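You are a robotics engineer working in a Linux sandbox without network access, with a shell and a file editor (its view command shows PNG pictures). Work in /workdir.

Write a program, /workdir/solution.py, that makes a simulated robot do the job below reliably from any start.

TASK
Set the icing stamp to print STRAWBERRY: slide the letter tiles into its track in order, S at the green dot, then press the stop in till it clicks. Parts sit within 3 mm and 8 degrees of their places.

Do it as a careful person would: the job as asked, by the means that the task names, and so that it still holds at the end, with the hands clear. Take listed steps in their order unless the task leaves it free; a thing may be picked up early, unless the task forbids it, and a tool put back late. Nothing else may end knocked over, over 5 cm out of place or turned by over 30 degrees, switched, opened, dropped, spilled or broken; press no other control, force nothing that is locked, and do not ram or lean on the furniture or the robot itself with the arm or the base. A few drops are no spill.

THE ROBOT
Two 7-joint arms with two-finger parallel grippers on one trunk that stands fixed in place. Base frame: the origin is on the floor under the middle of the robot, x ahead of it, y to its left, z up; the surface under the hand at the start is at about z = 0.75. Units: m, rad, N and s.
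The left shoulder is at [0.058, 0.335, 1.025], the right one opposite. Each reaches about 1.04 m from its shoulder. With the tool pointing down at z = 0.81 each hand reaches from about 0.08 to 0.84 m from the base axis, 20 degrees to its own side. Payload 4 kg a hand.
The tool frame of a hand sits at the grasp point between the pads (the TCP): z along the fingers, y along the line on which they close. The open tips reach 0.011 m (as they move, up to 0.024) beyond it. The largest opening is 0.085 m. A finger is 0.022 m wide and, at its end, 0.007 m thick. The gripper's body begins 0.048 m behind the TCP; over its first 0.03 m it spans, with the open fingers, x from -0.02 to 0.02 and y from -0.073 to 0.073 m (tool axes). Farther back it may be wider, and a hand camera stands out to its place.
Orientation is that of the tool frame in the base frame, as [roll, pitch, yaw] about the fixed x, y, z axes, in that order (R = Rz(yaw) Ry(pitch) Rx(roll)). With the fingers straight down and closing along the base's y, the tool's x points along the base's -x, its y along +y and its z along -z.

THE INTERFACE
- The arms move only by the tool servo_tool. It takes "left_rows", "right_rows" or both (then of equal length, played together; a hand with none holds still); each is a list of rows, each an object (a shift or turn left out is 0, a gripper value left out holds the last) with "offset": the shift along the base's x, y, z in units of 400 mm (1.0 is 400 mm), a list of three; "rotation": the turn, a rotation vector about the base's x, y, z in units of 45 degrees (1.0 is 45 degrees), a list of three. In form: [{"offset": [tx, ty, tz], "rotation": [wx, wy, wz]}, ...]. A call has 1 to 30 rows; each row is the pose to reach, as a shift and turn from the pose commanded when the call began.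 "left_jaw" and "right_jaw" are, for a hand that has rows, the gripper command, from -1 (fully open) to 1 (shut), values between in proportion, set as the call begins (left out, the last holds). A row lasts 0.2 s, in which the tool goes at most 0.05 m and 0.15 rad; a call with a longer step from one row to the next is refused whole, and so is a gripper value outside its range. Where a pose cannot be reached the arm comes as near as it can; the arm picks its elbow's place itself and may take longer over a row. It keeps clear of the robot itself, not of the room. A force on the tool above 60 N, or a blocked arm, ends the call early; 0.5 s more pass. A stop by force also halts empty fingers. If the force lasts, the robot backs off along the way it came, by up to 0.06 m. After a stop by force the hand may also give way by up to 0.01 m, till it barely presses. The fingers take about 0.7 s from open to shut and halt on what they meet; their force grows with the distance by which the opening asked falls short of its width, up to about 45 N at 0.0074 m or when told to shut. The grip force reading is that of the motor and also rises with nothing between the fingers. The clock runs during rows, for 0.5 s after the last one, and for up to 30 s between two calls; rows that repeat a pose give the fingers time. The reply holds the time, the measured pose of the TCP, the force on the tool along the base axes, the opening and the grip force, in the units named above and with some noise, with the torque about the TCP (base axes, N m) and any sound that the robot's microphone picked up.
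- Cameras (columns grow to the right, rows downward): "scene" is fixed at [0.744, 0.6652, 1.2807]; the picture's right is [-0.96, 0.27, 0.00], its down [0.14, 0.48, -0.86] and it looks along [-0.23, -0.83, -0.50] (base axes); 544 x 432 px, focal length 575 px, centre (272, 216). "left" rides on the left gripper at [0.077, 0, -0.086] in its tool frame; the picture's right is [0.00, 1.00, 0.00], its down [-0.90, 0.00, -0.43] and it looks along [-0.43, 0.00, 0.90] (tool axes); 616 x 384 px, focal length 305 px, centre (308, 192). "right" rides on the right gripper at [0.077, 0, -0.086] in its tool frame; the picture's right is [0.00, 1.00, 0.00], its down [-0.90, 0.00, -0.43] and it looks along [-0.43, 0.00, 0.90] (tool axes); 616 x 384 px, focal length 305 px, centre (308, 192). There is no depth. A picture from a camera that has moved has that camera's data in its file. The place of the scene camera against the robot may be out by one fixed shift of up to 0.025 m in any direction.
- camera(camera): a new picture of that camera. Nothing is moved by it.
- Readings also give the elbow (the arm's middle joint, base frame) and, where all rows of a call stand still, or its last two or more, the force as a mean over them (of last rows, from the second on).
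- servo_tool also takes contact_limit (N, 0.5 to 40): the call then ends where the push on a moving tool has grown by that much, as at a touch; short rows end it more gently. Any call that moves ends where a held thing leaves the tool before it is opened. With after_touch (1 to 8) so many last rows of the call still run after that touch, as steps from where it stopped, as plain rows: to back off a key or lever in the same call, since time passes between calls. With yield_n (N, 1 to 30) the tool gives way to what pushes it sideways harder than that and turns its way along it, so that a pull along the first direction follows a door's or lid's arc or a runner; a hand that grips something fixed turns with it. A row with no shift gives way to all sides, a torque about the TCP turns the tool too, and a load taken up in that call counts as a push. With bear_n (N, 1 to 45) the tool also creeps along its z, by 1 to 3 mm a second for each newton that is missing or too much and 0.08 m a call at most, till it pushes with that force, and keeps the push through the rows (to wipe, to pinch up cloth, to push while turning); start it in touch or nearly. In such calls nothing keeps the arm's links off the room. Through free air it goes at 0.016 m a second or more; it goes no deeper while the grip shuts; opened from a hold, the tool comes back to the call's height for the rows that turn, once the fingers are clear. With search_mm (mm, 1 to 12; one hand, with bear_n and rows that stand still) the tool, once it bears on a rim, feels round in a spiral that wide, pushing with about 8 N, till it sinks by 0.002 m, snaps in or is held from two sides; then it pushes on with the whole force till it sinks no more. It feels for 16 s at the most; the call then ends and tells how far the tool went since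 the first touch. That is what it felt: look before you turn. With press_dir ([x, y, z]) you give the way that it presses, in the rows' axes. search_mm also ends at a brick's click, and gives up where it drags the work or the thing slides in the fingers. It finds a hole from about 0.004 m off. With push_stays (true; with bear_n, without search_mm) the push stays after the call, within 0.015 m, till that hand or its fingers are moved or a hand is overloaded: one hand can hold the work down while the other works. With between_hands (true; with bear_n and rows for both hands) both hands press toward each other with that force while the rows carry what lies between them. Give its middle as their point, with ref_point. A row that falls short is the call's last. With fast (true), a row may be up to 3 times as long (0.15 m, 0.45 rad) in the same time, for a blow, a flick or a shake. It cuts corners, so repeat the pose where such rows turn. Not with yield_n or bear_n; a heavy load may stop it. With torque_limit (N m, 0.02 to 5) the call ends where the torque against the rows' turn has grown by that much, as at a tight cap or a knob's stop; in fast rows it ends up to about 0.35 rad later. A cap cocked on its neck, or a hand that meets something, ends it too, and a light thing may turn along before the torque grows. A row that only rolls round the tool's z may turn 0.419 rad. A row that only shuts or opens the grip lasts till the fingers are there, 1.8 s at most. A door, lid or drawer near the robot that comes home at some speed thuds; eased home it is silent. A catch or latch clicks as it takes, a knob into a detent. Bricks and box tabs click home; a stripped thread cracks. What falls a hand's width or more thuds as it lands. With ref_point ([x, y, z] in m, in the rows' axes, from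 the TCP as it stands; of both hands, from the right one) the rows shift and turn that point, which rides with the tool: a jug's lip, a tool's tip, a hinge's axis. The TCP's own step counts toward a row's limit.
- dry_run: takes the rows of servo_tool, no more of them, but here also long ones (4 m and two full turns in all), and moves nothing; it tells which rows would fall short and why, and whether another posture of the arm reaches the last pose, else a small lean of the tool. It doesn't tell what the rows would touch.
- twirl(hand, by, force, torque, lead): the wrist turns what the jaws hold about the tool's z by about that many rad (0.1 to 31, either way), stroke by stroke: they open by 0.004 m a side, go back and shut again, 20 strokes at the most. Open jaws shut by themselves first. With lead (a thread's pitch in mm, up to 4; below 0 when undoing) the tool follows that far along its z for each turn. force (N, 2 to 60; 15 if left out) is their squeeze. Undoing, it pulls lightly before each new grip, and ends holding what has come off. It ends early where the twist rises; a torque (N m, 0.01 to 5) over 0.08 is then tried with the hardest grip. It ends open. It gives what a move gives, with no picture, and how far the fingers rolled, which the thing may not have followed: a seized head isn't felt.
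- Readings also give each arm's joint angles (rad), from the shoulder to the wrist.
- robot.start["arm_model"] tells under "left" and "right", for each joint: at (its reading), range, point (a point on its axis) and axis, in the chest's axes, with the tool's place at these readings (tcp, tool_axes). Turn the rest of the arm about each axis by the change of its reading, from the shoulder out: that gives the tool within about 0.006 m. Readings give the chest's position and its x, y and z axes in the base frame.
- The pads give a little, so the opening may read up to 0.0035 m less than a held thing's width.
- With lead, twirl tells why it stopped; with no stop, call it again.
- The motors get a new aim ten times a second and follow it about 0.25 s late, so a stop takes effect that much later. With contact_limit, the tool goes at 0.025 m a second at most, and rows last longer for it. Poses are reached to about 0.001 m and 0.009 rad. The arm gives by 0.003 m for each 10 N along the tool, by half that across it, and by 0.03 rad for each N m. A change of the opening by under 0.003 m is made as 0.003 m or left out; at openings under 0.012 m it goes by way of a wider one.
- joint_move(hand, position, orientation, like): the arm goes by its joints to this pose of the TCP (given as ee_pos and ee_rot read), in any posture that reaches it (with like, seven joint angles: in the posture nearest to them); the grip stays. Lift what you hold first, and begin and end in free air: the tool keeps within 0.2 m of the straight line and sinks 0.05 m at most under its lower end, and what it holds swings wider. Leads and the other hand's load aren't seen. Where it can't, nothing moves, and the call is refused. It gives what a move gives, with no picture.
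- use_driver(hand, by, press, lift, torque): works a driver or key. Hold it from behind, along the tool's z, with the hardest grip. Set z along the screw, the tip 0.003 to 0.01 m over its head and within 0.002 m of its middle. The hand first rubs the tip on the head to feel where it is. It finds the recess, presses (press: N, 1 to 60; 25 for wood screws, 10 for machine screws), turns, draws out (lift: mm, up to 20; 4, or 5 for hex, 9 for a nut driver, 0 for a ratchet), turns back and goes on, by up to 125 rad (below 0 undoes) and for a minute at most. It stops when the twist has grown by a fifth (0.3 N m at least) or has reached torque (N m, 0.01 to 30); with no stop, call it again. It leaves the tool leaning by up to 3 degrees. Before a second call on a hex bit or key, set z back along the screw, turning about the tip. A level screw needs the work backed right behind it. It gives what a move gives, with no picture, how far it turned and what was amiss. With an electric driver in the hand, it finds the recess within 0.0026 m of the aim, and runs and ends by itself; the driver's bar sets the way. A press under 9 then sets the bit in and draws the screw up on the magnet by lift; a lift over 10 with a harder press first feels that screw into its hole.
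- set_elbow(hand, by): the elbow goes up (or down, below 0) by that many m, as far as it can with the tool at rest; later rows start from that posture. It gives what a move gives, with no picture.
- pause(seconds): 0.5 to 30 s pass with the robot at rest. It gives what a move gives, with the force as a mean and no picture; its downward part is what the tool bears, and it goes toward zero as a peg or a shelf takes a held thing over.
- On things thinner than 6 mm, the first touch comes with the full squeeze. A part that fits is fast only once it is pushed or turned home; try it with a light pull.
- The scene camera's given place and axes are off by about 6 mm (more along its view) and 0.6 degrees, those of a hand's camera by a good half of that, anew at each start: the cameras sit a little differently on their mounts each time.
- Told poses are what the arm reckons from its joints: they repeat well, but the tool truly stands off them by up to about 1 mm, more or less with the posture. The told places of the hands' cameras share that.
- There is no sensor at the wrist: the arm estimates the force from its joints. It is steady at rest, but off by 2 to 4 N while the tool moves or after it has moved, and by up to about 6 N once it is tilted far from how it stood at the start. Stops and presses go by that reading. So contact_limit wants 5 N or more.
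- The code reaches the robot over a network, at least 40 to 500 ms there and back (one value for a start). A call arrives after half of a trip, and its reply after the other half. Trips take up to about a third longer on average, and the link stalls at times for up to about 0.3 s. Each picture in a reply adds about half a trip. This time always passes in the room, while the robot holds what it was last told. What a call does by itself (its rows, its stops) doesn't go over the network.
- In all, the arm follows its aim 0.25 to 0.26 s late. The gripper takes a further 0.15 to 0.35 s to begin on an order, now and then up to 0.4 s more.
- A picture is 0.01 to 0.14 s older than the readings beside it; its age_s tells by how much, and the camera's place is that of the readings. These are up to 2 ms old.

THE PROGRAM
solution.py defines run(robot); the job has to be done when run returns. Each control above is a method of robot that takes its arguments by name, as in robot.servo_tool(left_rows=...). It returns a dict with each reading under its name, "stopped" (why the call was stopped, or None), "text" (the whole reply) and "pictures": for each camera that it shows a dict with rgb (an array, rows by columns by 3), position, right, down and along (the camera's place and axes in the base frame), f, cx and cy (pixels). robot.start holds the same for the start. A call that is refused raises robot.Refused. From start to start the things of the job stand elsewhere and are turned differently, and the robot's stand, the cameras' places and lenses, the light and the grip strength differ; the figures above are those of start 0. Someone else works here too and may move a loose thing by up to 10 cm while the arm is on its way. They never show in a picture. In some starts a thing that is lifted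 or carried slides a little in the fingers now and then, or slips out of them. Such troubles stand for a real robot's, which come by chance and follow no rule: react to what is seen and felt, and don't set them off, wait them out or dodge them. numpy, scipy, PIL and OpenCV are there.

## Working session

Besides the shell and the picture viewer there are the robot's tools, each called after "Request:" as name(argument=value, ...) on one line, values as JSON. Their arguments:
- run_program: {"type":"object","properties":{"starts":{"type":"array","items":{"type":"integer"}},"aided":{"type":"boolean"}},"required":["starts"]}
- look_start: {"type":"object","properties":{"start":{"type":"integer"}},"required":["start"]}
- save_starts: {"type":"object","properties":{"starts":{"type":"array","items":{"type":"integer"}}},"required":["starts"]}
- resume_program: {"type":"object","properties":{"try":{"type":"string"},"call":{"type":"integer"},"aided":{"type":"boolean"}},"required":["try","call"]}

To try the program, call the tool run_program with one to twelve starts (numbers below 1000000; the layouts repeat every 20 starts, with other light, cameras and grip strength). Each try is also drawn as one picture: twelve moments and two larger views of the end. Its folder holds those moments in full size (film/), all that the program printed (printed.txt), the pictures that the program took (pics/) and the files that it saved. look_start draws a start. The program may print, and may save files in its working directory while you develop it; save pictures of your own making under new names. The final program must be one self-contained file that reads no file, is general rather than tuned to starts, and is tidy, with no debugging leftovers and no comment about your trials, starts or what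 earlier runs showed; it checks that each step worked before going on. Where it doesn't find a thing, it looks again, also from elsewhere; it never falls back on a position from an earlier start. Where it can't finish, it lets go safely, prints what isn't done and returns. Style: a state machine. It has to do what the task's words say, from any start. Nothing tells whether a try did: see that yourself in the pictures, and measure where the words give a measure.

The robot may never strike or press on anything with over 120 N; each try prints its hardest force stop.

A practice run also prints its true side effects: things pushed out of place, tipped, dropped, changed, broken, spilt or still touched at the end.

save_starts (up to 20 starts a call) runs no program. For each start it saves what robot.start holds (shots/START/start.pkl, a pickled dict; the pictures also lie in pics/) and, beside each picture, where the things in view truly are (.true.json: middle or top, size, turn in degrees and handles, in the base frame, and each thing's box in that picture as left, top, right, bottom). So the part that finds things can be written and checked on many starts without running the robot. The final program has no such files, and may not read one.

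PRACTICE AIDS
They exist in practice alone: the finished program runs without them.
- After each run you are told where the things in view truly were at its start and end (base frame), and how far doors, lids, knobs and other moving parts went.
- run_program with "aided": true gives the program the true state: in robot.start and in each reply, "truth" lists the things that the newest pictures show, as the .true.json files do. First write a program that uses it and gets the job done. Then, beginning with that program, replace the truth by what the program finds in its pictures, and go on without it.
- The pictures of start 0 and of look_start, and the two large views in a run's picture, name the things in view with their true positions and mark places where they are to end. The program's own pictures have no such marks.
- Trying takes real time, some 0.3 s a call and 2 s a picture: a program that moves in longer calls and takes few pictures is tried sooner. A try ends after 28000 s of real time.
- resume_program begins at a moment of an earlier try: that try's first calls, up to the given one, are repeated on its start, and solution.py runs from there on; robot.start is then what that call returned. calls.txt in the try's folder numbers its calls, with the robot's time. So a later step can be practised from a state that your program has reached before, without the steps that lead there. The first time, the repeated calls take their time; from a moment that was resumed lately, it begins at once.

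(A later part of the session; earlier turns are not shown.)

```bash
cd /workdir; cat dev/p5_job.py
```

```text
# ---------------------------------------------------------------- the job

CLOSE, HIGH = 0.19, 0.28  # camera heights for a close look and for an overview
OVERVIEW = [(0.59, 0.18), (0.74, 0.2), (0.74, -0.1), (0.59, -0.14), (0.44, -0.14), (0.44, 0.16)]
FARTHER = [(x, y) for y in (0.4, 0.03, -0.33) for x in (0.35, 0.5, 0.64, 0.78)]
ALLOWED = {"steps": 150, "setbacks": 15, "detours": 6}  # for one part; a detour is a rescue or a fruitless search


def spelled(tiles):
    return "".join(tile.name for tile in tiles)


class Job:
    """The state machine. Each state is a method that returns the next one, or None at the end."""

    def __init__(self, robot):
        self.troubles = (Setback, robot.Refused, ValueError, cv2.error)
        self.hands = [Hand(robot, "left"), Hand(robot, "right")]
        self.hand = None          # the hand at work; the other one is parked
        self.reader, self.table = LetterReader(), TableMap()
        self.overview = []        # the first pictures, each with the place it was taken from
        self.planner = None
        self.parts = []           # the loose parts that are known
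        self.part = None          # the part in work
        self.plan = None
        self.looked_with = set()  # the hands that have had a close look at it
        self.ahead = 0.0          # how far the fingertips are ahead of its middle
        self.above = 0.0          # and above its foot
        self.oriented = None      # the S or the stop, as it lay when it was last known which way round it is
        self.last_seen = None     # where to begin a search
        self.count = 0            # tiles in the track
        self.clicked = False
        self.spent = Counter()    # of what is allowed

    def run(self):
        state = self.survey
        while state and all(self.spent[name] < most for name, most in ALLOWED.items()):
            self.spent["steps"] += 1
            try:
                state = state()
            except self.troubles as trouble:
                print(f"Setback with the {self.wanted}: {trouble}")
                self.spent["setbacks"] += 1
                state = self.recover
        if state:
            self.give_up()

    @property
    def stamp(self):
        return self.planner.stamp

    @property
    def wanted(self):
        return WORD[self.count] if self.count < len(WORD) else "stop"

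    def wanted_is_known(self):
        """Whether all the loose parts that could come next are accounted for."""
        return sum(part.name == self.wanted for part in self.parts) >= max(WORD[self.count:].count(self.wanted), 1)

    # ---- moving and looking

    def use(self, hand):
        """Make this the hand at work."""
        if hand is not self.hand:
            next(other for other in self.hands if other is not hand).park()
            self.hand = hand

    def travel(self, tip, heading, tilt=TILT, roll=0.0, opening=None):
        """Take the hand at work to the pose, on a way that clears the parts and the stamp."""
        hand, speed = self.hand, 0.2 if self.hand.load is None else 0.12
        over_stamp = hand.load is None or self.planner.crosses_stamp(hand.aim_tip, tip)
        level = FULL_STAMP + 6 * MM if over_stamp else LOW_THINGS + 10 * MM
        level += max(hand.hang(t) for t in np.linspace(hand.angles()[1], tilt, 5))
        hand.rise(level)
        goal = over(tip, max(tip[2] - TABLE, level))
        stops, tangled = hand.route(goal, heading, tilt, roll)
        if tangled > 0.3 and hand.load is None:
            hand.park()
            stops, _ = hand.route(goal, heading, tilt, roll)
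        for place, angles in stops:
            hand.move(place, *angles, opening=opening, speed=speed)
        if tip[2] < goal[2] - MM:
            hand.move(tip, speed=speed / 2)

    def look(self, place, height, heading=0.0, opening=None):
        """A picture from over the place, at about this heading, or None if the hand can't get there."""
        headings = heading + np.radians([0] + [side * turn for turn in range(15, 150, 15) for side in (1, -1)])
        for heading in headings:
            tip = tip_under_camera(place, height, heading)
            if self.hand.strain(tip, heading) < math.inf:
                self.travel(tip, heading, opening=opening)
                return self.hand.picture()
        return None

    def look_aslant(self, place, bearing):
        """A picture of the place from that side of it, or None if the hand can't get there."""
        camera = place + 0.1 * direction(bearing)
        headings = [wrap(bearing + np.radians(turn)) for turn in (105, 130, -105, -130)]
        heading = min(headings, key=lambda h: self.hand.strain(tip_under_camera(camera, CLOSE, h), h))
        view = self.look(camera, CLOSE, heading)
        return view if view and view.shows(place + box((-14, 14), (-14, 14), (0, 25))).all() else None

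    def look_from_any_hand(self, place, height):
        headings = np.radians([0, -30, 30, -60, 60])
        for hand in sorted(self.hands, key=lambda hand: hand is not self.hand):
            if any(hand.strain(tip_under_camera(place, height, h), h) < math.inf for h in headings):
                self.use(hand)
                return self.look(place, height, opening=0.02)
        return None

    def observe(self, view):
        """Bring the map and the list of loose parts up to date with a picture; gives the parts in it."""
        self.table.update(view)
        seen = [part for part in self.reader.read(view) + find_stops(view)
                if not self.planner.at_stamp(view.relevelled(over(part.place, 23 * MM), FLOOR + 23 * MM))]
        for part in list(self.parts):
            middle = over(part.place, 12 * MM)
            gone = view.shows(middle) and sample(view.solid, view.project(middle)) < 0.5
            if gone or any(distance(part.place, other.place) < 15 * MM for other in seen):
                self.parts.remove(part)
        self.parts += seen
        return seen

    def locate_stamp(self, places):
        """Look from these places till the stamp is found."""
        for place in places:
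            if (view := self.look_from_any_hand(place, HIGH)) and (stamp := find_stamp(view)):
                self.planner = Planner(self.table, stamp, self.hands)
                return
        self.spent["detours"] += 1
        raise Setback("the stamp is not to be seen")

    def look_at_pocket(self):
        """A picture of the track's open end, from which the stamp's place is taken anew."""
        for _ in range(4):
            self.use(self.planner.hand)
            self.travel(self.track_point(POCKET, 63 * MM, -45 * MM), self.planner.heading)
            view = self.hand.picture()
            stamp = fit_stamp(view, self.stamp)
            inner, outer = (sample(view.solid, view.project(stamp.to_base(box((x,), range(-15, 16, 3), (16,))))).mean()
                            for x in (-124, -130))
            if stamp.score > 0.6 and inner > 0.8 and outer < 0.7:
                shift = distance(stamp.to_base([POCKET, 0, 0]), self.stamp.to_base([POCKET, 0, 0]))
                self.planner.stamp = stamp
                if shift < 8 * MM:
                    self.observe(view)
                    return view
            elif self.hand.load is None:
                middle = self.stamp.place[:2]
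                self.locate_stamp([middle - (0.06, 0), middle - (0.15, 0), middle + (0.02, 0), *OVERVIEW, *FARTHER])
            else:
                break
        raise Setback("the stamp is not where it was")

    def look_at_stamp(self):
        """A picture of the whole stamp, whose place is known."""
        view = self.look(self.track_point(-10 * MM, 0, -30 * MM), 0.22, self.planner.heading) or self.hand.picture()
        if (stamp := fit_stamp(view, self.stamp)).score > 0.6:
            self.planner.stamp = stamp
        return view

    def row(self, view):
        """The tiles in the track, from the dot's end on, with their places and turns in the stamp's frame."""
        tiles = [Thing(tile.name, self.stamp.to_local(tile.place),
                       wrap(tile.yaw - self.stamp.yaw, np.pi if tile.name == "S" else 2 * np.pi))
                 for tile in self.reader.read(view, FLOOR)]
        return sorted((tile for tile in tiles if abs(tile.place[1]) < 8 * MM and abs(tile.place[0]) < 0.12),
                      key=lambda tile: -tile.place[0])

    def placed(self, row):
        """Those tiles of the row that were put in before the wanted one."""
        matches = SequenceMatcher(None, spelled(row), WORD[:self.count]).get_matching_blocks()
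        return [tile for start, _, length in matches for tile in row[start:start + length]]

    def ends_with_wanted(self, row):
        self.debug('row', [(t.name, (t.place[:2] / MM).round(1), round(np.degrees(t.yaw))) for t in row[-4:]])
        return spelled(row[-3:]) == WORD[:self.count + 1][-3:]

    def rides_high(self, tile):
        """Whether the tile stands on the rails and not under them: it then seems to shift between two pictures."""
        places = [other.place[0] for look in (self.look_at_stamp, self.look_at_pocket) for other in self.row(look())
                  if distance(other.place, tile.place) < 10 * MM]
        self.debug('rides', np.array(places) / MM)
        return len(places) == 2 and np.ptp(places) > 3 * MM

    def track_point(self, x, height, ahead):
        """Where the fingertips go to be over the track at this x and height, and so far ahead of its middle line."""
        aside = -np.median(self.hand.offsets)
        return self.stamp.to_base([x, 0, height]) + yawed(self.planner.heading) @ (ahead, aside, 0)

    # ---- states: finding things

    def survey(self):
        """Look over the table, set both cameras right on their mounts, and find the stamp and the parts."""
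        left, right = self.hands
        self.use(left)
        self.overview = [(place, view) for place in OVERVIEW if (view := self.look(place, HIGH, opening=0.02))]
        views = [view for _, view in self.overview]
        sightings = [(view, tile) for view in views for tile in self.reader.read(view)]
        tiles = [tile for _, tile in sightings]
        self.calibrate(left, tiles, sightings)
        self.calibrate(right, tiles, [])
        for view in views:
            view.set_mount(left.mount)
        if stamp := best_of(filter(None, map(find_stamp, views))):
            self.planner = Planner(self.table, stamp, self.hands)
        else:
            self.locate_stamp(FARTHER + OVERVIEW)
        for view in views:
            self.observe(view)
        self.look_at_pocket()
        return self.choose

    def calibrate(self, hand, tiles, sightings):
        """Find how the camera sits on the hand, from the same letters seen at several headings."""
        stands = [(-1.1, 0.21), (-0.3, HIGH), (0.3, CLOSE), (1.1, 0.21)]

        def drawback(tile):
            strains = [hand.strain(tip_under_camera(tile.place - 0.05 * direction(h), z, h), h) for h, z in stands]
            return np.minimum(strains, 3).sum() - 0.2 * sum(distance(tile.place, t.place) < 0.07 for t in tiles)

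        self.use(hand)
        for tile in sorted(tiles, key=drawback)[:12:3]:
            for heading, height in stands:
                if view := self.look(tile.place - 0.05 * direction(heading), height, heading, opening=0.02):
                    sightings += [(view, seen) for seen in self.reader.read(view)]
            if (mount := fit_mount(sightings)) is not None:
                hand.mount = mount
                return
        print(f"Too few letters were seen to set the {hand.side} camera right; its told pose is used.")

    def choose(self):
        """Settle on the part to take next, or search if one is missing."""
        if self.wanted_is_known():
            parts = [part for part in self.parts if part.name == self.wanted]
        else:
            parts = [part for part in self.parts if part.name == "tile" and self.wanted != "stop"]
        if not parts:
            return self.search
        plans = [(plan, part) for part in parts if (plan := self.planner.plan(part, self.hands, self.hands))]
        if not plans:
            self.parts = [part for part in self.parts if part not in parts]
            self.spent["detours"] += 1
            raise Setback("it is out of reach")
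        self.plan, self.part = min(plans, key=lambda pair: pair[0].cost)
        self.last_seen, self.looked_with = self.part.place, set()
        return self.inspect

    def search(self):
        """Look for the wanted part round where it was last, then all over the table."""
        shifts = [(-0.07, 0), (-0.2, 0), (0.04, 0.1), (0.04, -0.1)]
        near = [] if self.last_seen is None else [self.last_seen[:2] + shift for shift in shifts]
        examined = []
        for view in filter(None, (self.look_from_any_hand(place, HIGH) for place in near + OVERVIEW + FARTHER)):
            self.observe(view)
            for stray in find_strays(view, self.parts + [self.stamp]):
                whole = view.shows(stray + box((-25, 25), (-25, 25), (0,))).all()
                new = all(distance(stray, other) > 15 * MM for other in examined)
                on_table = not self.planner.at_stamp(view.relevelled(stray, 35 * MM))
                if whole and new and on_table and not self.wanted_is_known():
                    examined.append(stray)
                    if (part := self.examine(stray)) and (part.name == "stop") == (self.wanted == "stop"):
                        return self.choose
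            if self.wanted_is_known():
                return self.choose
        return self.compare

    def examine(self, place):
        """Find out from several sides what lies at the place; gives it if it is a fallen part."""
        top = self.look_from_any_hand(place - (0.025, 0, 0), CLOSE)
        if top is None:
            return None
        self.observe(top)
        place = min(find_strays(top, self.parts + [self.stamp]), key=lambda p: distance(p, place), default=None)
        if place is None or distance(place, top.place) > 0.06:
            return None
        views = [top] + [view for bearing in (-90, 180, 90) if (view := self.look_aslant(place, np.radians(bearing)))]
        part = fit_fallen(views, place)
        self.debug('examined', part.name, part.lie, part.place / MM, np.degrees(part.yaw), part.score)
        if part.score < 0.5 or part.name == "tile" and part.lie == "upright":
            return None
        self.parts.append(part)
        return part

    def compare(self):
        """Take the first pictures again: a part that is caught on something else shows as a change."""
        self.look_at_pocket()
        known = [Thing(tile.name, self.stamp.to_base(tile.place), self.stamp.yaw + tile.yaw)
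                 for tile in self.placed(self.row(self.look_at_stamp()))]
        base = FLOOR + 16 * MM * (len(known) < self.count)  # what hides a letter lies on top of the row
        self.use(self.hands[0])
        changes = []
        for place, before in self.overview:
< truncated lines 295-331 >
...ld)).score > 0.5:
                seen.append(part)
                self.parts.append(part)
        self.part = next((p for p in seen if p.name == old.name and distance(p.place, old.place) < 15 * MM), None)
        if self.part is None:
            return self.choose
        self.table.update(view, without=[self.part])
        looked_aside = not self.recall(self.part) and self.part.name == "S"
        if looked_aside:
            self.orient(self.part)
        self.plan = self.planner.plan(self.part, self.hands, self.hands)
        if self.plan and self.plan.grip.hand is not self.hand and self.plan.grip.hand in self.looked_with:
            self.plan = self.planner.plan(self.part, [self.hand], self.hands)
        if self.plan is None:
            raise Setback("it is out of reach")
        return self.grip if self.plan.grip.hand is self.hand and not looked_aside else self.inspect

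    def recall(self, part):
        """The S and the stop look alike both ways round: add what is known of that. Tells whether any is."""
        known = self.oriented
        if known is None or known.name != part.name:
            return False
        if known.lie == "upside down" and part.lie == "upright":
            part.lie = known.lie
        turn = wrap(part.yaw - known.yaw, np.pi)
        if distance(known.place, part.place) > (6 if part.name == "S" else 25) * MM or abs(turn) > 0.3:
            return False
        part.yaw = known.yaw + turn
        return True

    def orient(self, tile):
        """Tell which way round the S stands by the small letter on its front."""
        marks = {-1: 0.0, 1: 0.0}
        for aside, side in ((a, s) for a in (0, 0.5, -0.5) for s in (-1, 1)):
            if view := self.look_aslant(tile.place, tile.yaw + side * QUARTER + aside):
                seen = self.reader.refine(view, tile)
                if seen.score < 0.6:
                    self.observe(view)
                    raise Setback("it is no longer where it was")
                marks[side] = max(marks[side], side_mark(view, seen, side))
            if side == 1 and abs(marks[1] - marks[-1]) > 0.01:
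                break
        self.debug('marks', round(marks[-1], 4), round(marks[1], 4), str(marks))
        tile.yaw += np.pi * (marks[1] > marks[-1])
        self.oriented = tile

    def grip(self):
        """Take the part, and check by the opening that it is held."""
        grip, hand, part = self.plan.grip, self.hand, self.part
        start = FULL_STAMP + 10 * MM if self.planner.crosses_stamp(grip.tip, grip.tip) else LOW_THINGS + 15 * MM
        self.travel(over(grip.tip, start + part.place[2] - TABLE), grip.heading, grip.tilt, grip.roll, grip.opening)
        self.planner.failed.append(grip)
        hand.move(grip.tip, speed=0.025, contact_limit=8)
        if hand.tip[2] > grip.tip[2] + (16 * MM if part.lie == "caught" else 4 * MM):
            raise Setback("the fingers met something on the way down")
        hand.move(opening=0, rest=3, contact_limit=30)
        self.debug('width', hand.reading('width') / MM, hand.tip / MM)
        if not 14 * MM < hand.reading("width") < 35 * MM:
            hand.release(grip.opening + 5 * MM)
            raise Setback("the fingers did not close on it")
        self.planner.failed.pop()
        self.parts = [other for other in self.parts if other is not part]
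        self.oriented = None
        hand.load = (part.to_base(np.vstack(part.solids)) - hand.tip) @ hand.axes
        self.ahead = (hand.tip - part.place) @ direction(grip.heading)
        self.above = hand.tip[2] - part.place[2]
        if self.plan.release:
            return self.put_down
        return self.insert_stop if part.name == "stop" else self.insert_tile

    def put_down(self):
        """Set the held part on a free spot of the table."""
        hand, release, grip, part = self.hand, self.plan.release, self.plan.grip, self.part
        for _ in range(4):
            if release is None:
                break
            view = self.look(release.tip - 30 * MM * direction(release.heading), CLOSE, release.heading)
            if view:
                self.observe(view)
            if not self.table.taken(release.tip + box(*[range(-24, 25, 6)] * 2, (0,))).any():
                break
            release = self.planner.any_release(hand, release.tip, release.tilt)
        if release is None:
            raise Setback("there is no free spot to put it down")
        tip = over(release.tip, max(hand.hang(release.tilt), FINGER_HALF_WIDTH + 2 * MM))
        self.travel(tip + 12 * MM * UP, release.heading, release.tilt)
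        hand.move(tip + 0.3 * MM * UP, speed=0.02, contact_limit=6)
        self.debug('down', hand.tip / MM, tip / MM, hand.reading('wrist_force'), hand.reading('width') / MM)
        self.last_seen = hand.tip
        hand.release(hand.reading("width") + 14 * MM)
        hand.rise(FULL_STAMP + 10 * MM)
        turn = release.heading - grip.heading
        place = over(tip + yawed(turn) @ (part.place - grip.tip), 0)
        if release.tilt == grip.tilt and part.lie != "caught":
            self.parts.append(Thing(part.name, place, part.yaw + turn, lie=part.lie))
            self.oriented = self.parts[-1] if part.name in ("S", "stop") else None
        elif (part.name, part.lie) == ("stop", "upside down"):
            self.oriented = Thing(part.name, place, release.heading, lie="on its side")
        return self.choose

    # ---- states: at the stamp

    def insert_tile(self):
        """Lower the held tile into the open end of the track and slide it under the rails."""
        hand = self.hand
        view = self.look_at_pocket()
        heading = self.planner.heading
        expected = Thing(self.part.name, hand.tip - self.ahead * direction(heading) - self.above * UP, self.stamp.yaw)
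        held = self.reader.refine(view, expected)
        shift, offset, _ = (held.place - expected.place) @ yawed(heading)
        self.debug('held', held.score, offset / MM, shift / MM, front_edge_shift(view, expected.place, heading) / MM, np.degrees(held.yaw - expected.yaw))
        if held.score < 0.55 or abs(shift) > 4 * MM or abs(held.yaw - expected.yaw) > 0.12:
            raise Setback("it does not sit right in the fingers")
        hand.offsets.append(offset)
        start, height, ahead = POCKET - 1.5 * MM, FLOOR + self.above + MM, self.ahead - shift
        hand.move(self.track_point(start, height + 18 * MM, ahead), heading, speed=0.08)
        for ahead in ahead + np.array([0, 1.2, -1.2]) * MM:
            hand.move(self.track_point(start, height, ahead), speed=0.02, contact_limit=8)
            self.debug('lowered', self.stamp.to_local(hand.tip) / MM, hand.reading('wrist_force'))
            if hand.tip[2] - TABLE < height + 5 * MM:
                break
            hand.rise(height + 14 * MM)
        else:
            raise Setback("it does not go into the track")
        hand.release(23.5 * MM)
        end = min(-68 * MM, FIRST_PLACE - self.count * PITCH - 15 * MM)
        hand.move(self.track_point(start, height, ahead + 2 * MM), speed=0.02, contact_limit=12)
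        hand.move(self.track_point(end, height, ahead + 2 * MM), speed=0.025, contact_limit=12)
        self.debug('slid', self.stamp.to_local(hand.tip) / MM, hand.reading('wrist_force'))
        hand.move(hand.aim_tip - 1.5 * MM * direction(self.stamp.yaw), contact_limit=12)
        self.last_seen = hand.tip
        return self.check_row

    def check_row(self):
        """See that the wanted tile stands right and far enough along the track; push it on if it doesn't."""
        last = self.count == len(WORD) - 1
        goal, slack = (FIRST_PLACE - self.count * PITCH, 1.5 * MM) if last else (-70 * MM, 4 * MM)
        for _ in range(5):
            if not (self.ends_with_wanted(row := self.row(self.look_at_pocket()))
                    or self.ends_with_wanted(row := self.row(self.look_at_stamp()))):
                strays = [tile for tile in row if tile not in self.placed(row)]
                if len(row) > self.count and spelled(strays) == self.wanted:
                    return self.rescue(self.stamp.to_base(strays[0].place))
                return self.choose
            tile = row[-1]
            if abs(tile.yaw) > np.radians(7.5) or self.spent["setbacks"] and self.rides_high(tile):
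                return self.rescue(self.stamp.to_base(tile.place))
            if tile.place[0] > goal - slack:
                self.count += 1
                self.spent.clear()
                return self.choose
            self.push(tile.place[0], goal)
        raise Setback("it does not slide along the track")

    def push(self, start, end):
        """Push the tile at this x of the track on to that one, low down, with the shut fingers' corner."""
        hand, behind, height, ahead = self.hand, 17 * MM, 39 * MM, 9 * MM
        self.travel(self.track_point(start - behind - 4 * MM, 60 * MM, ahead), self.planner.heading, opening=0)
        hand.move(roll=-self.planner.side * np.radians(18), rest=1)
        hand.move(self.track_point(start - behind - 4 * MM, height, ahead), speed=0.025, contact_limit=8)
        hand.move(self.track_point(end - behind + 1.5 * MM, height, ahead), speed=0.015, contact_limit=10)
        self.debug('pushed', self.stamp.to_local(hand.tip) / MM, hand.reading('wrist_force'))
        hand.move(hand.aim_tip - 4 * MM * direction(self.stamp.yaw), contact_limit=12)

    def insert_stop(self):
        """Hold the stop just over the open end of the track and let it sink in."""
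        hand = self.hand
        view = self.look_at_pocket()
        heading = self.planner.heading
        shift = front_edge_shift(view, hand.tip - self.ahead * direction(heading) - self.above * UP, heading)
        self.debug('held', shift / MM)
        tip = self.track_point(POCKET, RIM + 1.5 * MM + self.above, self.ahead - shift * (abs(shift) < 3 * MM))
        hand.move(tip + 16 * MM * UP, heading, speed=0.06)
        hand.settle(tip)
        if hand.move(over(hand.aim_tip, tip[2] - TABLE), speed=0.015, contact_limit=8):
            hand.move(hand.aim_tip + 2 * MM * UP, contact_limit=10)
        self.debug('lowered', self.stamp.to_local(hand.tip) / MM, (hand.tip - tip) / MM, hand.reading('wrist_force'))
        hand.settle(tip)
        self.debug('settled', self.stamp.to_local(hand.tip) / MM, (hand.tip - tip) / MM, hand.reading('wrist_force'))
        hand.release(31 * MM)
        self.last_seen = hand.tip
        return self.check_stop

    def check_stop(self):
        """See that the stop is in the open end of the track, and feel that it has sunk in level."""
        view = self.look_at_pocket()
        top = self.stamp.to_base(box(range(-114, -98, 3), range(-8, 9, 4), (42,)))
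        if np.mean(sample(view.redness, view.project(top)) > 0.04) < 0.6:
            return self.choose
        heights = [self.touch_stop(across * MM) for across in (-8, 4)]
        self.debug('heights', np.array(heights) / MM)
        if max(heights) < 44 * MM and np.ptp(heights) < 1.3 * MM:
            return self.press
        print("The stop has not sunk into the track; it is taken out again.")
        return self.rescue(self.stamp.to_base([POCKET, 0, FLOOR]))

    def touch_stop(self, across):
        """Touch the stop with the shut fingers' corner, so far from its middle; gives its height there."""
        hand, ahead = self.hand, across + FINGER_HALF_WIDTH * math.cos(TILT)
        self.travel(self.track_point(POCKET - MM, 60 * MM, ahead), self.planner.heading, opening=0)
        hand.move(rest=2)
        hand.move(self.track_point(POCKET - MM, 43 * MM, ahead), speed=0.015, contact_limit=6)
        return hand.tip[2] - hand.hang(TILT) - TABLE

    def press(self):
        """Press the stop in, harder and harder, till it clicks.

        The arm gives way about its shoulder, so a push square to the line from there comes out straight down.
        """
        hand = self.hand
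        hand.sounds.clear()
        self.touch_stop(-MM)
        line = hand.tip - hand.shoulder
        down = np.cross(line, np.cross(line, UP))
        for force in (12, 22, 30, 38, 45):
            before = hand.tip
            hand.move(rest=10, bear_n=force, press_dir=(down / np.linalg.norm(down)).tolist())
            self.debug('press', force, self.stamp.to_local(hand.tip) / MM, hand.reading('wrist_force'), hand.heard_click(), hand.reply['stopped'])
            if hand.heard_click():
                self.clicked = True
                return self.finish
            if np.linalg.norm(hand.tip - before) > 4 * MM:
                self.spent["detours"] += 1
                raise Setback("the fingers slide off it")
        print("The stop has sunk in but does not click; it is taken out again.")
        may_have_fallen = self.spent["setbacks"] > 0
        return self.rescue(self.stamp.to_base([POCKET, 0, FLOOR]), "upside down" if may_have_fallen else "caught")

    # ---- states: ending, and going on after a setback

    def finish(self):
        """Read the whole row once more and take the hands away."""
        self.hand.rise(70 * MM)
        row = self.row(self.look_at_stamp())
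        self.debug('row', [(t.name, (t.place[:2] / MM).round(1), round(np.degrees(t.yaw))) for t in row])
        self.hand.park()
        if spelled(row) == WORD:
            print(f"Done: the track reads {WORD} from the green dot, and the stop has clicked.")
        else:
            print(f"The stop has clicked, but only {spelled(row)} of {WORD} can be read in the track.")

    def recover(self):
        """Get the hand free, and go on from what the stamp shows."""
        hand = self.hand
        if self.planner is None:
            return self.survey
        if self.clicked:
            return self.finish
        if hand.load is None:
            self.last_seen = hand.tip
        else:
            self.plan.release = self.planner.any_release(hand, hand.tip, TILT)
            self.put_down()
        return self.check_stop if self.wanted == "stop" else self.check_row

    def give_up(self):
        """Set down what is held, take the hands away and tell what is left to do."""
        for hand in self.hands:
            try:
                if hand.load is not None:
                    hand.move(over(hand.tip, hand.hang(hand.angles()[1])), speed=0.02, contact_limit=6)
                    hand.release(hand.reading("width") + 14 * MM)
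                hand.park()
            except self.troubles as trouble:
                print(f"The {hand.side} hand could not be taken away: {trouble}")
        if self.clicked:
            print("The stop has clicked, but the row could not be checked once more.")
        elif self.wanted == "stop":
            print("Not done: the tiles are in the track, but the stop has not clicked.")
        else:
            print(f"Not done: the tiles {WORD[self.count:]} and the stop are not in the track.")

    def debug(self, *a):
        pass


def run(robot):
    Job(robot).run()
```

```bash
cd /workdir; for d in runs/025_* runs/030_*; do echo "$d: $(grep -h 'heights' $d/trace.txt | sed 's/ \+/ /g' | tr '\n' ';' | cut -c1-150) $(grep -h ' press ' $d/trace.txt | grep '\[' | tail -1| sed 's/ \+/ /g')"; done; ls runs/030_start65; cat runs/030_start65/printed.txt | tail -12
```

```text
runs/025_start41:  495.3 heights [42.56 42.33];  507.3 press 22 [-106.88 10.26 45.91] [-8.1, 4.7, 22.3] True None
runs/025_start42:  581.0 heights [43.26 43.14];  596.6 press 32 [-106.88 11.12 46.53] [-7.7, 3.8, 31.9] True None
runs/025_start44:  445.8 heights [42.46 42.26];  462.0 press 40 [-107.44 14.19 45.71] [-14.3, 3.4, 39.2] True None
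runs/025_start45:  602.7 heights [40.78 40.67]; 775.0 heights [45.57 44.78]; 832.8 heights [39.34 39.34];1014.7 heights [45.27 41.19];1075.5 heights [40.68 40.59];1259. 1096.2 press 45 [-104.17 -14.31 45.71] [-1.9, -0.4, 2.6] False stopped in row 11 (right hand): the arm was blocked; the commanded pose is now the measured one
runs/025_start46:  456.2 heights [42.24 42.19];  476.0 press 40 [-107.47 15.38 46.23] [-2.4, 0.6, 1.7] True stopped in row 11 (right hand): the arm was blocked; the commanded pose is now the measured one
runs/025_start48:  607.1 heights [42.46 42.66];  622.3 press 32 [-105.97 11.32 45.64] [-11.7, 4.6, 31.3] True None
runs/025_start49:  501.4 heights [42.76 42.71];  517.2 press 40 [-106.59 13.36 46. ] [-9.2, 1.9, 38.8] True None
runs/025_start50:  514.0 heights [43.06 43.36];  531.7 press 40 [-107.35 13.97 46.58] [-14.2, 3.4, 39.4] True None
runs/025_start51:  588.2 heights [42.41 42.56];  603.8 press 32 [-107.14 11.82 46. ] [-14.7, 4.2, 32.3] True None
runs/025_start52:  698.1 heights [42.14 42.19];  709.3 press 22 [-107.37 9.99 46.01] [-6.6, 2.8, 22.4] True None
runs/025_start53:  537.2 heights [42.59 42.49];  549.0 press 22 [-105.96 10.28 45.93] [-8.7, 1.8, 21.6] True None
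runs/025_start55:  611.2 heights [42.76 42.47];  624.6 press 22 [-107.45 10.38 46.18] [-7.3, 3.9, 22.0] True None
runs/030_start54:  430.2 heights [42.36 42.46];  441.2 press 22 [-106.67 8.54 45.96] [-2.6, -0.2, 24.7] True None
runs/030_start56:  478.4 heights [41.58 41.59];  492.1 press 30 [-105.84 9.64 45.06] [-5.4, 1.1, 32.5] True None
runs/030_start57:  404.7 heights [42.62 42.72];  421.0 press 38 [-106.91 8.87 46.31] [-2.0, 2.9, 40.5] True None
runs/030_start58:  447.5 heights [42.26 42.31];  461.3 press 30 [-108.28 9.67 45.89] [-1.7, 1.7, 31.7] True None
runs/030_start59:  536.6 heights [42.36 42.33];  548.1 press 22 [-107.26 -8.92 46.21] [0.9, 1.4, 22.2] True None
runs/030_start60:  574.4 heights [41.98 41.84];  585.9 press 22 [-106.9 8.98 45.76] [-2.7, -0.6, 24.1] True None
runs/030_start63:  549.4 heights [42.46 42.59];  564.8 press 30 [-109.68 9.74 45.99] [-1.2, -3.6, 32.4] True None
runs/030_start64:  428.6 heights [42.74 42.36];  439.5 press 22 [-107.95 9.76 46.28] [-1.2, 0.8, 22.9] True None
runs/030_start65:  580.0 heights [44.76 44.66]; 635.0 heights [44.71 44.7 ]; 690.8 heights [44.86 44.86]; 746.3 heights [44.76 44.86]; 799.6 heights [44.82 44.92]; 860. 
runs/030_start67:  504.2 heights [42.47 42.68];  515.3 press 22 [-106.81 9.02 46. ] [-1.1, 0.8, 23.4] True None
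runs/030_start72:  505.6 heights [42.66 42.39];  519.1 press 30 [-107.95 9.81 46.01] [-0.5, 1.6, 32.0] True None
runs/030_start75:  524.4 heights [43.06 42.86];  537.5 press 30 [-108.62 8.44 46.71] [0.1, -0.4, 29.6] True None
calls.txt
film
film.png
log.pkl
pics
printed.txt
solution.py
trace.txt
The stop has not sunk into the track; it is taken out again.
The stop has not sunk into the track; it is taken out again.
The stop has not sunk into the track; it is taken out again.
The stop has not sunk into the track; it is taken out again.
The stop has not sunk into the track; it is taken out again.
The stop has not sunk into the track; it is taken out again.
Not done: the tiles are in the track, but the stop has not clicked.
clock 867.5 pics 92
```

```bash
cd /workdir; cat dev/p1_head.py dev/p3_arm.py
```

```text
"""Set the icing stamp to print STRAWBERRY, and lock the row with the end stop.

The hand cameras find the stamp, the letter tiles and the stop. Each tile is
gripped the right way round (by way of a free spot on the table where the arm
cannot do that at once), lowered into the open end of the track and slid under
the rails. Then the row is pushed home and the stop is pressed in till it clicks.

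Units: m, rad, N. Places are in the base frame unless a name says otherwise.
"""
import math
from collections import Counter
from dataclasses import dataclass
from difflib import SequenceMatcher

import cv2
import numpy as np
from scipy import ndimage
from scipy.optimize import least_squares
from scipy.spatial.transform import Rotation

WORD = "STRAWBERRY"
MM = 0.001
TABLE = 0.75
UP = np.array([0.0, 0.0, 1.0])
QUARTER = np.pi / 2


# ---------------------------------------------------------------- geometry

def wrap(angle, period=2 * np.pi):
    return (angle + period / 2) % period - period / 2


def yawed(angle):
    c, s = math.cos(angle), math.sin(angle)
    return np.array([[c, -s, 0], [s, c, 0], [0, 0, 1]])


def pitched(angle):
    c, s = math.cos(angle), math.sin(angle)
    return np.array([[c, 0, s], [0, 1, 0], [-s, 0, c]])


def rolled(angle):
    c, s = math.cos(angle), math.sin(angle)
    return np.array([[1, 0, 0], [0, c, -s], [0, s, c]])


def direction(angle):
    return np.array([np.cos(angle), np.sin(angle), 0.0])


def over(place, height):
    """The point at this height above the table, over the place."""
    return np.array([place[0], place[1], TABLE + height])


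def distance(a, b):
    return math.hypot(a[0] - b[0], a[1] - b[1])


def box(xs, ys, zs):
    """The corners of a box whose sides are given in mm."""
    return np.array([(x, y, z) for x in xs for y in ys for z in zs]) * MM


def rounded_box(half_x, half_y, height, radius):
    """The corners of a box on z = 0 with its edges taken off, sides in mm."""
    cut = 0.6 * radius
    xs, ys = [(-half_x + c, half_x - c) for c in (0, cut)], [(-half_y + c, half_y - c) for c in (0, cut)]
    zs = [(c, height - c) for c in (0, cut)]
    return np.vstack([box(xs[0], ys[1], zs[1]), box(xs[1], ys[0], zs[1]), box(xs[1], ys[1], zs[0])])


def laid(solids, rotation):
    """Convex solids turned over and laid on z = 0, with their middle above the origin."""
    turned = [corners @ rotation.T for corners in solids]
    low, high = np.vstack(turned).min(0), np.vstack(turned).max(0)
    return [corners - [*(low + high)[:2] / 2, low[2]] for corners in turned]


# The stamp: x runs along the track to the green dot, z up from the table.
STAMP = [rounded_box(127, 22, 18, 3),
         box((-124, 124), (-18.4, 18.4), (18, 29.5)),
         box((107.5, 124), (-18.4, 18.4), (18, 35))]
DOT = np.array([115.5, 0, 35]) * MM
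FLOOR = 20 * MM          # height of the track's floor
RIM = 29.5 * MM          # and of its rails
POCKET = -106 * MM       # middle of the open end, where parts go in and the stop sits
FIRST_PLACE = 98.5 * MM    # middle of the tile at the dot
PITCH = 20 * MM

# A tile: x runs along the track, y to the top of its letter.
TILE = [box((-10, 10), (-9, 9), (4, 23)), box((-10, 10), (-13, 13), (0, 4))]
RELIEF = box((-5, 5), (-6, 6), (23, 25))
LETTER_HEIGHT = 24.2 * MM
STOP = [rounded_box(13, 13, 21, 1.5)]

# The ways in which a part can lie. A fallen one gets nearer to upright when its +x end is raised.
SHAPES = {
    ("tile", "upright"): TILE,
    ("tile", "on its side"): laid(TILE + [RELIEF], pitched(QUARTER)),
    ("tile", "on its back"): laid(TILE + [RELIEF], pitched(np.radians(102)) @ yawed(QUARTER)),
    ("tile", "upside down"): laid(TILE + [RELIEF], pitched(np.pi) @ yawed(QUARTER)),
    ("stop", "upright"): STOP,
    ("stop", "on its side"): laid(STOP, pitched(QUARTER)),
    ("stop", "upside down"): STOP,
}
LUMP = [rounded_box(16, 16, 25, 8)]  # room for a part that is caught on something, however it lies

# The strokes of the letters as they read in print, in mm; on the tiles they are mirrored.
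STROKES = {
    "S": [[(4.0, 4.8), (2.7, 6.2), (-2.5, 6.2), (-4.6, 4.0), (-3.6, 1.3), (3.6, -1.3), (4.6, -4.0),
           (2.5, -6.2), (-2.7, -6.2), (-4.0, -4.8)]],
    "T": [[(-5.3, 6.2), (5.3, 6.2)], [(0, 6.2), (0, -6.2)]],
    "R": [[(-4.9, -6.2), (-4.9, 6.2), (1.3, 6.2), (3.9, 5.2), (4.9, 3.1), (3.9, 1.0), (1.5, 0), (-4.9, 0)],
          [(0.5, 0), (4.9, -6.2)]],
    "A": [[(-5.4, -6.2), (0, 6.2), (5.4, -6.2)], [(-3.6, -2.2), (3.6, -2.2)]],
    "W": [[(-6.7, 6.2), (-3.3, -6.2), (0, 3.6), (3.3, -6.2), (6.7, 6.2)]],
    "B": [[(-4.8, 0.4), (1.2, 0.4), (3.3, 1.7), (3.8, 3.3), (2.9, 5.2), (0.5, 6.2), (-4.8, 6.2), (-4.8, -6.2),
           (1.2, -6.2), (4.0, -5.2), (4.8, -3.0), (3.7, -0.6), (1.2, 0.4)]],
    "E": [[(4.8, 6.2), (-4.8, 6.2), (-4.8, -6.2), (4.8, -6.2)], [(-4.8, 0), (3.1, 0)]],
    "Y": [[(-5.3, 6.2), (0, 0), (5.3, 6.2)], [(0, 0), (0, -6.2)]],
}


@dataclass(eq=False)
class Thing:
    """A thing as seen: its name, how it lies, its place at its foot and its turn."""
    name: str
    place: np.ndarray
    yaw: float
    score: float = 0.0
    lie: str = "upright"

    @property
    def solids(self):
        """Its shape, as convex solids in its own frame."""
        if self.name == "stamp":
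            return STAMP
        return LUMP if self.lie == "caught" else SHAPES["stop" if self.name == "stop" else "tile", self.lie]

    def to_base(self, points):
        return np.asarray(points) @ yawed(self.yaw).T + self.place

    def to_local(self, points):
        return (np.asarray(points) - self.place) @ yawed(self.yaw)

    def moved(self, x, y, turn):
        """A copy, shifted along its own axes and turned."""
        return Thing(self.name, self.to_base([x, y, 0]), self.yaw + turn, self.score, self.lie)


# ---------------------------------------------------------------- arms

# A hand's pose is given by the point between its fingertips, its heading (the side that its camera
# is on), its tilt (how far the fingers point that way) and its roll (how far they point to the left).
# The fingers close across the heading.
TILT = np.radians(26)                       # at this tilt the camera looks straight down
TIP = 23.5 * MM                             # from the TCP to the fingertips
CAMERA = np.array([77, 0, -109.5]) * MM     # from the fingertips, in tool axes
WRIST = 0.333                               # from the fingertips back to the wrist
UPPER_ARM, FOREARM = 0.42, 0.314
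FINGER_HALF_WIDTH = 11 * MM


def tool_axes(heading, tilt, roll=0.0):
    return yawed(heading) @ rolled(roll) @ pitched(-tilt) * [1, -1, -1]


def hand_points(opening):
    """Points all over the fingers, the gripper and the camera, from the fingertips in tool axes."""
    half = opening / MM / 2
    fingers = [(x, side * (half + 0.5 + share * (8 + back / 4)), -back) for x in (-11, -5, 0, 5, 11)
               for side in (-1, 1) for share in (0, 0.5, 1) for back in (0, 7, 14, 21, 30)]
    links = [(x, side * (half + y), -back) for x in (-18, 0, 18) for side in (-1, 1) for y in (5, 20, 35)
             for back in (45, 60)]
    body = [(x * (20 if back < 100 else 42), y, -back) for x in (-1, 0, 1) for y in range(-50, 51, 20)
            for back in range(75, 180, 20)]
    return np.vstack([np.array(fingers + links + body) * MM, CAMERA + box((-22, 0, 22), (-25, 0, 25), (-22, 22))])


class Setback(Exception):
    """A step has not worked."""


def way(start, goal, step, turn):
    """Poses from one (tip, angles) to another, in even steps that are at most this long and turn this far."""
    (tip, angles), shift, change = start, goal[0] - start[0], goal[1] - start[1]
    count = max(1, math.ceil(np.linalg.norm(shift) / step), math.ceil(np.linalg.norm(change) / turn))
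    return [(tip + shift * k / count, tool_axes(*angles + change * k / count)) for k in range(1, count + 1)]


def tangle(joints):
    """How far the shoulder or the wrist has flipped over; 0 in the arm's natural posture."""
    if joints is None:
        return math.inf
    return max(abs(joints[4]) - 1.3, 0) + max(abs(joints[2]) - 1.4, 0) + 10 * max(0.1 - joints[1], 0)


class Linkage:
    """The joints of an arm. The arm follows a way by the least motion of them, so its posture can be foretold."""

    def __init__(self, model, chest):
        self.at, self.axes = np.array(model["at"]), np.array(model["axis"])
        self.points, self.tcp = model["point"] + chest, model["tcp"] + chest
        self.tool_axes = np.array(model["tool_axes"]).T
        self.low, self.high = np.array(model["range"]).T

    def _tool(self, joints):
        """The TCP, the tool's axes, and how each joint shifts and turns the tool."""
        turn, shift, points, axes = np.eye(3), np.zeros(3), [], []
        turns = Rotation.from_rotvec(self.axes * (joints - self.at)[:, None]).as_matrix()
        for point, axis, own in zip(self.points, self.axes, turns):
            points.append(turn @ point + shift)
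            axes.append(turn @ axis)
            turn = turn @ own
            shift = points[-1] - turn @ point
        tcp = turn @ self.tcp + shift
        return tcp, turn @ self.tool_axes, np.hstack([np.cross(axes, tcp - points), axes]).T

    def follow(self, joints, poses):
        """The joint angles after these poses, or None if a joint comes to its end on the way."""
        joints = np.array(joints)
        for tip, axes in poses:
            for share in (0.6, 1.0):
                tcp, tool, slopes = self._tool(joints)
                miss = np.append(tip - TIP * axes[:, 2] - tcp, Rotation.from_matrix(axes @ tool.T).as_rotvec())
                joints += share * slopes.T @ np.linalg.solve(slopes @ slopes.T + 4e-4 * np.eye(6), miss)
            if (joints < self.low).any() or (joints > self.high).any():
                return None
        return joints


class Hand:
    """One arm with its gripper and camera."""

    def __init__(self, robot, side):
        self.robot, self.side, self.reply = robot, side, robot.start
        self.outward = 1 if side == "left" else -1
        chest = np.array(robot.start["chest position"])
        self.shoulder = chest + (0.058, 0.335 * self.outward, 0)
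        self.linkage = Linkage(robot.start["arm_model"][side], chest)
        self.mount = np.zeros(6)
        self.offsets = [0.0]   # how far left of the fingers' middle the camera has seen held tiles
        self.load = None       # corners of the held part, from the fingertips in tool axes
        self.unreached = []    # poses at which the arm has failed to arrive
        self.sounds = []
        self._aim_at_reading()

    def reading(self, name):
        return self.reply[f"{self.side}_{name}"]

    @property
    def axes(self):
        return Rotation.from_euler("xyz", self.reading("ee_rot")).as_matrix()

    @property
    def tip(self):
        return self.reading("ee_pos") + TIP * self.axes[:, 2]

    def _aim_at_reading(self):
        self.aim_tip, self.aim_axes = self.tip, self.axes

    def angles(self):
        """The heading, tilt and roll last asked for."""
        axes = self.aim_axes
        heading = math.atan2(axes[0, 1], -axes[1, 1])
        if abs(heading) > 2.6:  # near half a turn, the last joint tells which way round the hand has come
            heading %= math.copysign(2 * np.pi, self.linkage.axes[6, 2] * self.reading("joint angles")[6])
        return np.array([heading, math.atan2(axes[2, 0], -axes[2, 2]), math.asin(-axes[2, 1])])

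    def strain(self, tip, heading, tilt=TILT, roll=0.0):
        """How awkward the pose is for the arm; infinite where it is out of reach."""
        fingers = (math.sin(tilt), math.sin(roll) * math.cos(tilt), -math.cos(roll) * math.cos(tilt))
        x, y, z = tip - self.shoulder - WRIST * yawed(heading) @ fingers
        reach, twist = math.hypot(x, y, z), heading - math.atan2(y, x)
        if not 0.33 < reach < 0.715 or abs(twist) > 2.5 or abs(heading) > 2.3:
            return math.inf
        if x < 0.1 or math.hypot(x, y + 2 * self.shoulder[1]) < 0.27:  # at the trunk, or at the other shoulder
            return math.inf
        upper_arm, forearm = (math.acos(sign * z / reach) - math.acos((a * a + reach ** 2 - b * b) / (2 * a * reach))
                              for sign, a, b in ((1, UPPER_ARM, FOREARM), (-1, FOREARM, UPPER_ARM)))
        wrist_bend = math.acos(math.cos(forearm) * math.cos(tilt)
                               + math.sin(forearm) * math.sin(tilt) * math.cos(twist))
        if upper_arm < 0.3 or wrist_bend > 1.9:  # with the upper arm near upright the shoulder would flip over
            return math.inf
        if any(distance(tip, p) < 0.05 and math.hypot(heading - h, tilt - t) < 0.3 for p, h, t in self.unreached):
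            return math.inf
        overbent = max(tilt * math.cos(twist) - forearm + 0.15, 0)
        return 0.2 * twist ** 2 + 0.1 * heading ** 2 + 15 * max(abs(reach - 0.52) - 0.14, 0) + 3 * overbent

    def route(self, tip, heading, tilt, roll=0.0):
        """The stops on the best way to the pose, and how tangled the arm then is.

        Where the fingers point along the forearm the wrist may flip over, so the hand may have to
        turn at a steeper tilt; and far out it may have to come nearer to the shoulder for that.
        """
        start, goal = (self.aim_tip, self.angles()), (np.asarray(tip), np.array([heading, tilt, roll]))
        ends = [place + 25 * MM * UP for place, _ in (start, goal)]
        middle = np.mean(ends, 0)
        hub = middle + (1 - 0.55 / distance(middle, self.shoulder)) * (self.shoulder - middle) * (1, 1, 0)
        routes = [[goal]]
        for places in (ends, [hub, hub]):
            for steep in (0.15, -0.15, -0.4):
                turn = [(place, np.array([angles[0], steep, 0])) for place, (_, angles) in zip(places, (start, goal))]
                routes.append([(ends[0], start[1]), *turn, (ends[1], goal[1]), goal])
        best = [goal], math.inf
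        for stops in routes:
            poses = [pose for leg in zip([start] + stops, stops) for pose in way(*leg, 0.03, 0.1)]
            tangled = tangle(self.linkage.follow(self.reading("joint angles"), poses))
            best = (stops, tangled) if tangled < best[1] - 0.1 else best
            if best[1] < 0.1:
                break
        return best

    def move(self, tip=None, heading=None, tilt=None, roll=None, opening=None, speed=0.2, rest=0, **feel):
        """Go straight to the pose and rest there for so many rows. Tells whether a touch ended it early."""
        tip = self.aim_tip if tip is None else np.asarray(tip, float)
        angles = np.array([now if new is None else new for now, new in zip(self.angles(), (heading, tilt, roll))])
        jaw = {} if opening is None else {f"{self.side}_jaw": float(np.clip(1 - opening / 0.0425, -1, 1))}
        arrived = False
        while not arrived:
            start = self.aim_tip, self.angles()
            poses = way(start, (tip, angles), 0.2 * speed, 0.13 if self.load is None else 0.1)
            arrived = len(poses) <= 20
            if self._servo(poses[:20] + poses[-1:] * rest * arrived, **jaw, **feel):
                return True
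            if not feel and not self._on_course():
                self.unreached.append((tip, *angles[:2]))
                self._servo(way((self.aim_tip, self.angles()), start, 0.2 * speed, 0.13)[:30])
                self._on_course()
                raise Setback(f"the {self.side} arm has not reached its pose")
        return False

    def settle(self, tip):
        """Make up for what the arm has fallen short of this place, sideways."""
        for _ in range(4):
            miss = (tip - self.tip) * (1, 1, 0)
            if np.linalg.norm(miss) > 0.5 * MM:
                self.move(self.aim_tip + 0.7 * miss, rest=1, contact_limit=10)

    def park(self):
        """Go to the side, and there bring the arm back to its natural posture if it has lost that."""
        place = np.array([0.43, 0.57 * self.outward, TABLE + 0.22])
        self.rise(0.12)
        stops, tangled = self.route(place, 0, 0)
        for tip, angles in stops if tangled < math.inf else []:
            self.move(tip, *angles)
        if tangled > 0.1:
            self.rise(0.22)
            self.reply = self.robot.joint_move(
                hand=self.side, position=(place + TIP * UP).tolist(), orientation=[np.pi, 0, 0],
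                like=[-0.55, 0.35, 0, 1.6, 0, 1.2, 0.55])
            self._aim_at_reading()
            self.unreached.clear()

    def rise(self, height):
        """Go straight up till the fingertips are this high above the table, also after a hard push."""
        for _ in range(5):
            missing = TABLE + height - self.tip[2]
            if missing < 3 * MM:
                return
            steps = math.ceil(missing / (0.2 * (0.1 if self.load is None else 0.06)))
            self._servo([(self.aim_tip + UP * missing * k / steps, self.aim_axes) for k in range(1, steps + 1)])
            self._on_course()
        raise Setback(f"the {self.side} hand does not come up")

    def _servo(self, poses, **options):
        """One call of the servo tool. Tells whether a touch ended it."""
        self.reply = self.robot.servo_tool(**{f"{self.side}_rows": [self._row(*pose) for pose in poses]}, **options)
        self.aim_tip, self.aim_axes = poses[-1]
        self.sounds += [line for line in self.reply["text"].lower().splitlines() if "heard" in line]
        stopped = self.reply["stopped"] or ""
        if stopped or "bear_n" in options:
            self._aim_at_reading()
        if self.load is not None and (self.reading("width") < 10 * MM or "left the tool" in stopped):
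            self.load = None
            raise Setback("it has slipped out of the fingers")
        if stopped and "contact_limit" not in options and "bear_n" not in options:
            raise Setback(f"the {self.side} arm was stopped: {stopped}")
        return bool(stopped)

    def _row(self, tip, axes):
        shift = tip - self.aim_tip - TIP * (axes[:, 2] - self.aim_axes[:, 2])
        turn = Rotation.from_matrix(axes @ self.aim_axes.T).as_rotvec()
        return {"offset": (shift / 0.4).tolist(), "rotation": (turn / (np.pi / 4)).tolist()}

    def _on_course(self):
        """Compare the pose asked for with the reading, and let no lasting difference build up."""
        shift, turn = self.tip - self.aim_tip, Rotation.from_matrix(self.axes @ self.aim_axes.T).as_rotvec()
        close = np.linalg.norm(shift) < 5 * MM and np.linalg.norm(turn) < 0.04
        share = 0.2 if close else 1.0
        self.aim_tip = self.aim_tip + share * shift
        self.aim_axes = Rotation.from_rotvec(share * turn).as_matrix() @ self.aim_axes
        return close

    def release(self, opening):
        self.load = None
        self.move(opening=opening, rest=3, contact_limit=30)

    def hang(self, tilt):
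        """How far below the fingertips' middle the fingers or their load reach at this tilt."""
        corner = FINGER_HALF_WIDTH * abs(math.sin(tilt))
        return corner if self.load is None else max(corner, -(self.load @ tool_axes(0, tilt)[2]).min())

    def heard_click(self):
        return any(word in line for line in self.sounds for word in ("click", "snap"))

    def picture(self):
        return View(self.robot.camera(camera=self.side)["pictures"][self.side], self.reading("width"), self.mount)


def tip_under_camera(place, height, heading):
    """Where the fingertips are when the camera is at this height over the place."""
    return over(place, height) - tool_axes(heading, TILT) @ CAMERA
```

```bash
cd /workdir; cat dev/dbg.py; cat dev/ld.py; tail -30 runs/030_start65/calls.txt; ls runs/030_start65/pics | tail -8; ls runs/030_start65/film
```

```text
import pickle, time, traceback
np.set_printoptions(precision=2, suppress=True, linewidth=200)
LOG = []; TRACE = []
def _t(job): return max(h.reply['clock'] for h in job.hands)
def _dbg(self, *a): TRACE.append(f"{_t(self):6.1f}   " + ' '.join(str(round(x, 2) if isinstance(x, float) else x) for x in a).replace('array', ''))
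Job.debug = _dbg
def _picture(self):
    r = self.robot.camera(camera=self.side); r['side'] = self.side; r['state'] = {k: v for k, v in self.reply.items() if k not in ('truth', 'text', 'pictures', 'arm_model')}
    r['tag'] = JOB.statename; r['mount'] = self.mount; r['stamp'] = JOB.planner and (JOB.stamp.place, JOB.stamp.yaw); TRACE.append(f"{_t(JOB):6.1f}   pic {len(LOG)}"); LOG.append(r)
    return View(r["pictures"][self.side], self.reading("width"), self.mount)
Hand.picture = _picture
MOVES = []
_sv = Hand._servo
def _servo(self, poses, **o):
    j0 = self.reading('joint angles'); a = (self.aim_tip, self.aim_axes)
    try: return _sv(self, poses, **o)
    finally: MOVES.append(dict(side=self.side, start=a, poses=poses, j0=j0, j1=self.reading('joint angles'), tip=self.tip, stopped=self.reply['stopped'], opt=o, t=_t(JOB)))
Hand._servo = _servo
def _wrap(name):
    f = getattr(Job, name)
    def g(self):
        self.statename = name; x = ''
        if name == 'grip':
            p = self.plan; x = f"{self.part.name} {self.part.lie} {self.part.place[:2]*1000} yaw {np.degrees(self.part.yaw):.0f} {p.grip.hand.side} h {p.grip.heading:.2f} t {p.grip.tilt:.2f} cost {p.grip.cost:.1f}/{p.cost:.1f}" + (f" -> {p.release.tip[:2]} h {p.release.heading:.2f} c {p.release.cost:.1f}" if p.release else '')
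        TRACE.append(f"{_t(self):6.1f} {name} {x}")
        try: return f(self)
        except Exception as e:
            if not isinstance(e, Setback): TRACE.append(traceback.format_exc())
            TRACE.append(f"{_t(self):6.1f} SETBACK {e} at {self.hand.tip*1000} " + str(self.planner and self.stamp.to_local(self.hand.tip)*1000) + f" j={self.hand.reading('joint angles')} stopped={self.hand.reply['stopped']}"); raise
    setattr(Job, name, g)
for n in [n for n in 'survey read_track choose search inspect grip put_down insert_tile check_row insert_stop check_stop press finish recover give_up compare'.split() if hasattr(Job, n)]: _wrap(n)
_pk = Hand.park
def _park(self):
    j = np.array(self.reading('joint angles')); _pk(self); TRACE.append(f"{_t(JOB):6.1f}   parked {self.side} from {j}")
Hand.park = _park
def run(robot):
    global JOB
    JOB = Job(robot)
    try: (globals().get('scenario') or Job.run)(JOB)
    except Exception: print(traceback.format_exc())
    finally:
        print('clock', _t(JOB), 'pics', len(LOG))
        TRACE.append(str([h.mount*1000 for h in JOB.hands]))
        open('trace.txt', 'w').write('\n'.join(TRACE)); pickle.dump({'log': LOG, 'moves': MOVES, 'model': robot.start['arm_model']}, open('log.pkl', 'wb'))
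import pickle,sys,time,glob
exec(open('/workdir/dev/p1_head.py').read()); exec(open('/workdir/dev/p2_vis.py').read())
np.set_printoptions(precision=4,suppress=True,linewidth=170)
RUNS=['007_start0','008_start1','008_start4','008_start5','008_start6','008_start12','008_start19']
def load(s): return pickle.load(open(f'/workdir/runs/{s}/log.pkl','rb'))['log']
def mk(r,mount=np.zeros(6)): return View(r['pictures'][r['side']],r['state'][r['side']+'_width'],mount)
def grid(ims,cols,f='/workdir/pics/z.png'):
    ims=list(ims)
    while len(ims)%cols: ims.append(ims[0]*0)
    cv2.imwrite(f,np.vstack([np.hstack(ims[i:i+cols]) for i in range(0,len(ims),cols)])[...,::-1])
def overlay(v):
    im=v.rgb.astype(np.uint8).copy(); e=v.solid&~ndimage.binary_erosion(v.solid); im[e]=(255,255,0); im[~v.past_fingers]//=2; return im
542 826.0 s servo_tool
543 827.0 s servo_tool
544 828.7 s servo_tool
545 830.8 s servo_tool
546 832.5 s servo_tool
547 834.6 s servo_tool
548 835.5 s servo_tool
549 835.7 s camera
550 837.7 s servo_tool
551 838.8 s servo_tool
552 839.9 s servo_tool
553 841.0 s servo_tool
554 842.9 s servo_tool
555 843.9 s servo_tool
556 845.0 s servo_tool
557 846.1 s servo_tool
558 848.0 s servo_tool
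559 848.9 s servo_tool
560 850.2 s servo_tool
561 850.4 s camera
562 852.3 s servo_tool
563 853.6 s servo_tool
564 855.7 s servo_tool
565 856.6 s servo_tool
566 857.5 s servo_tool
567 858.8 s servo_tool
568 860.8 s servo_tool
569 862.5 s servo_tool
570 864.0 s servo_tool
571 867.5 s servo_tool
592_right.json
592_right.png
594_right.json
594_right.png
602_right.json
602_right.png
614_right.json
614_right.png
00_0s.png
01_39s.png
02_79s.png
03_103s.png
04_151s.png
05_208s.png
06_295s.png
07_410s.png
08_569s.png
09_666s.png
10_778s.png
11_868s.png
```

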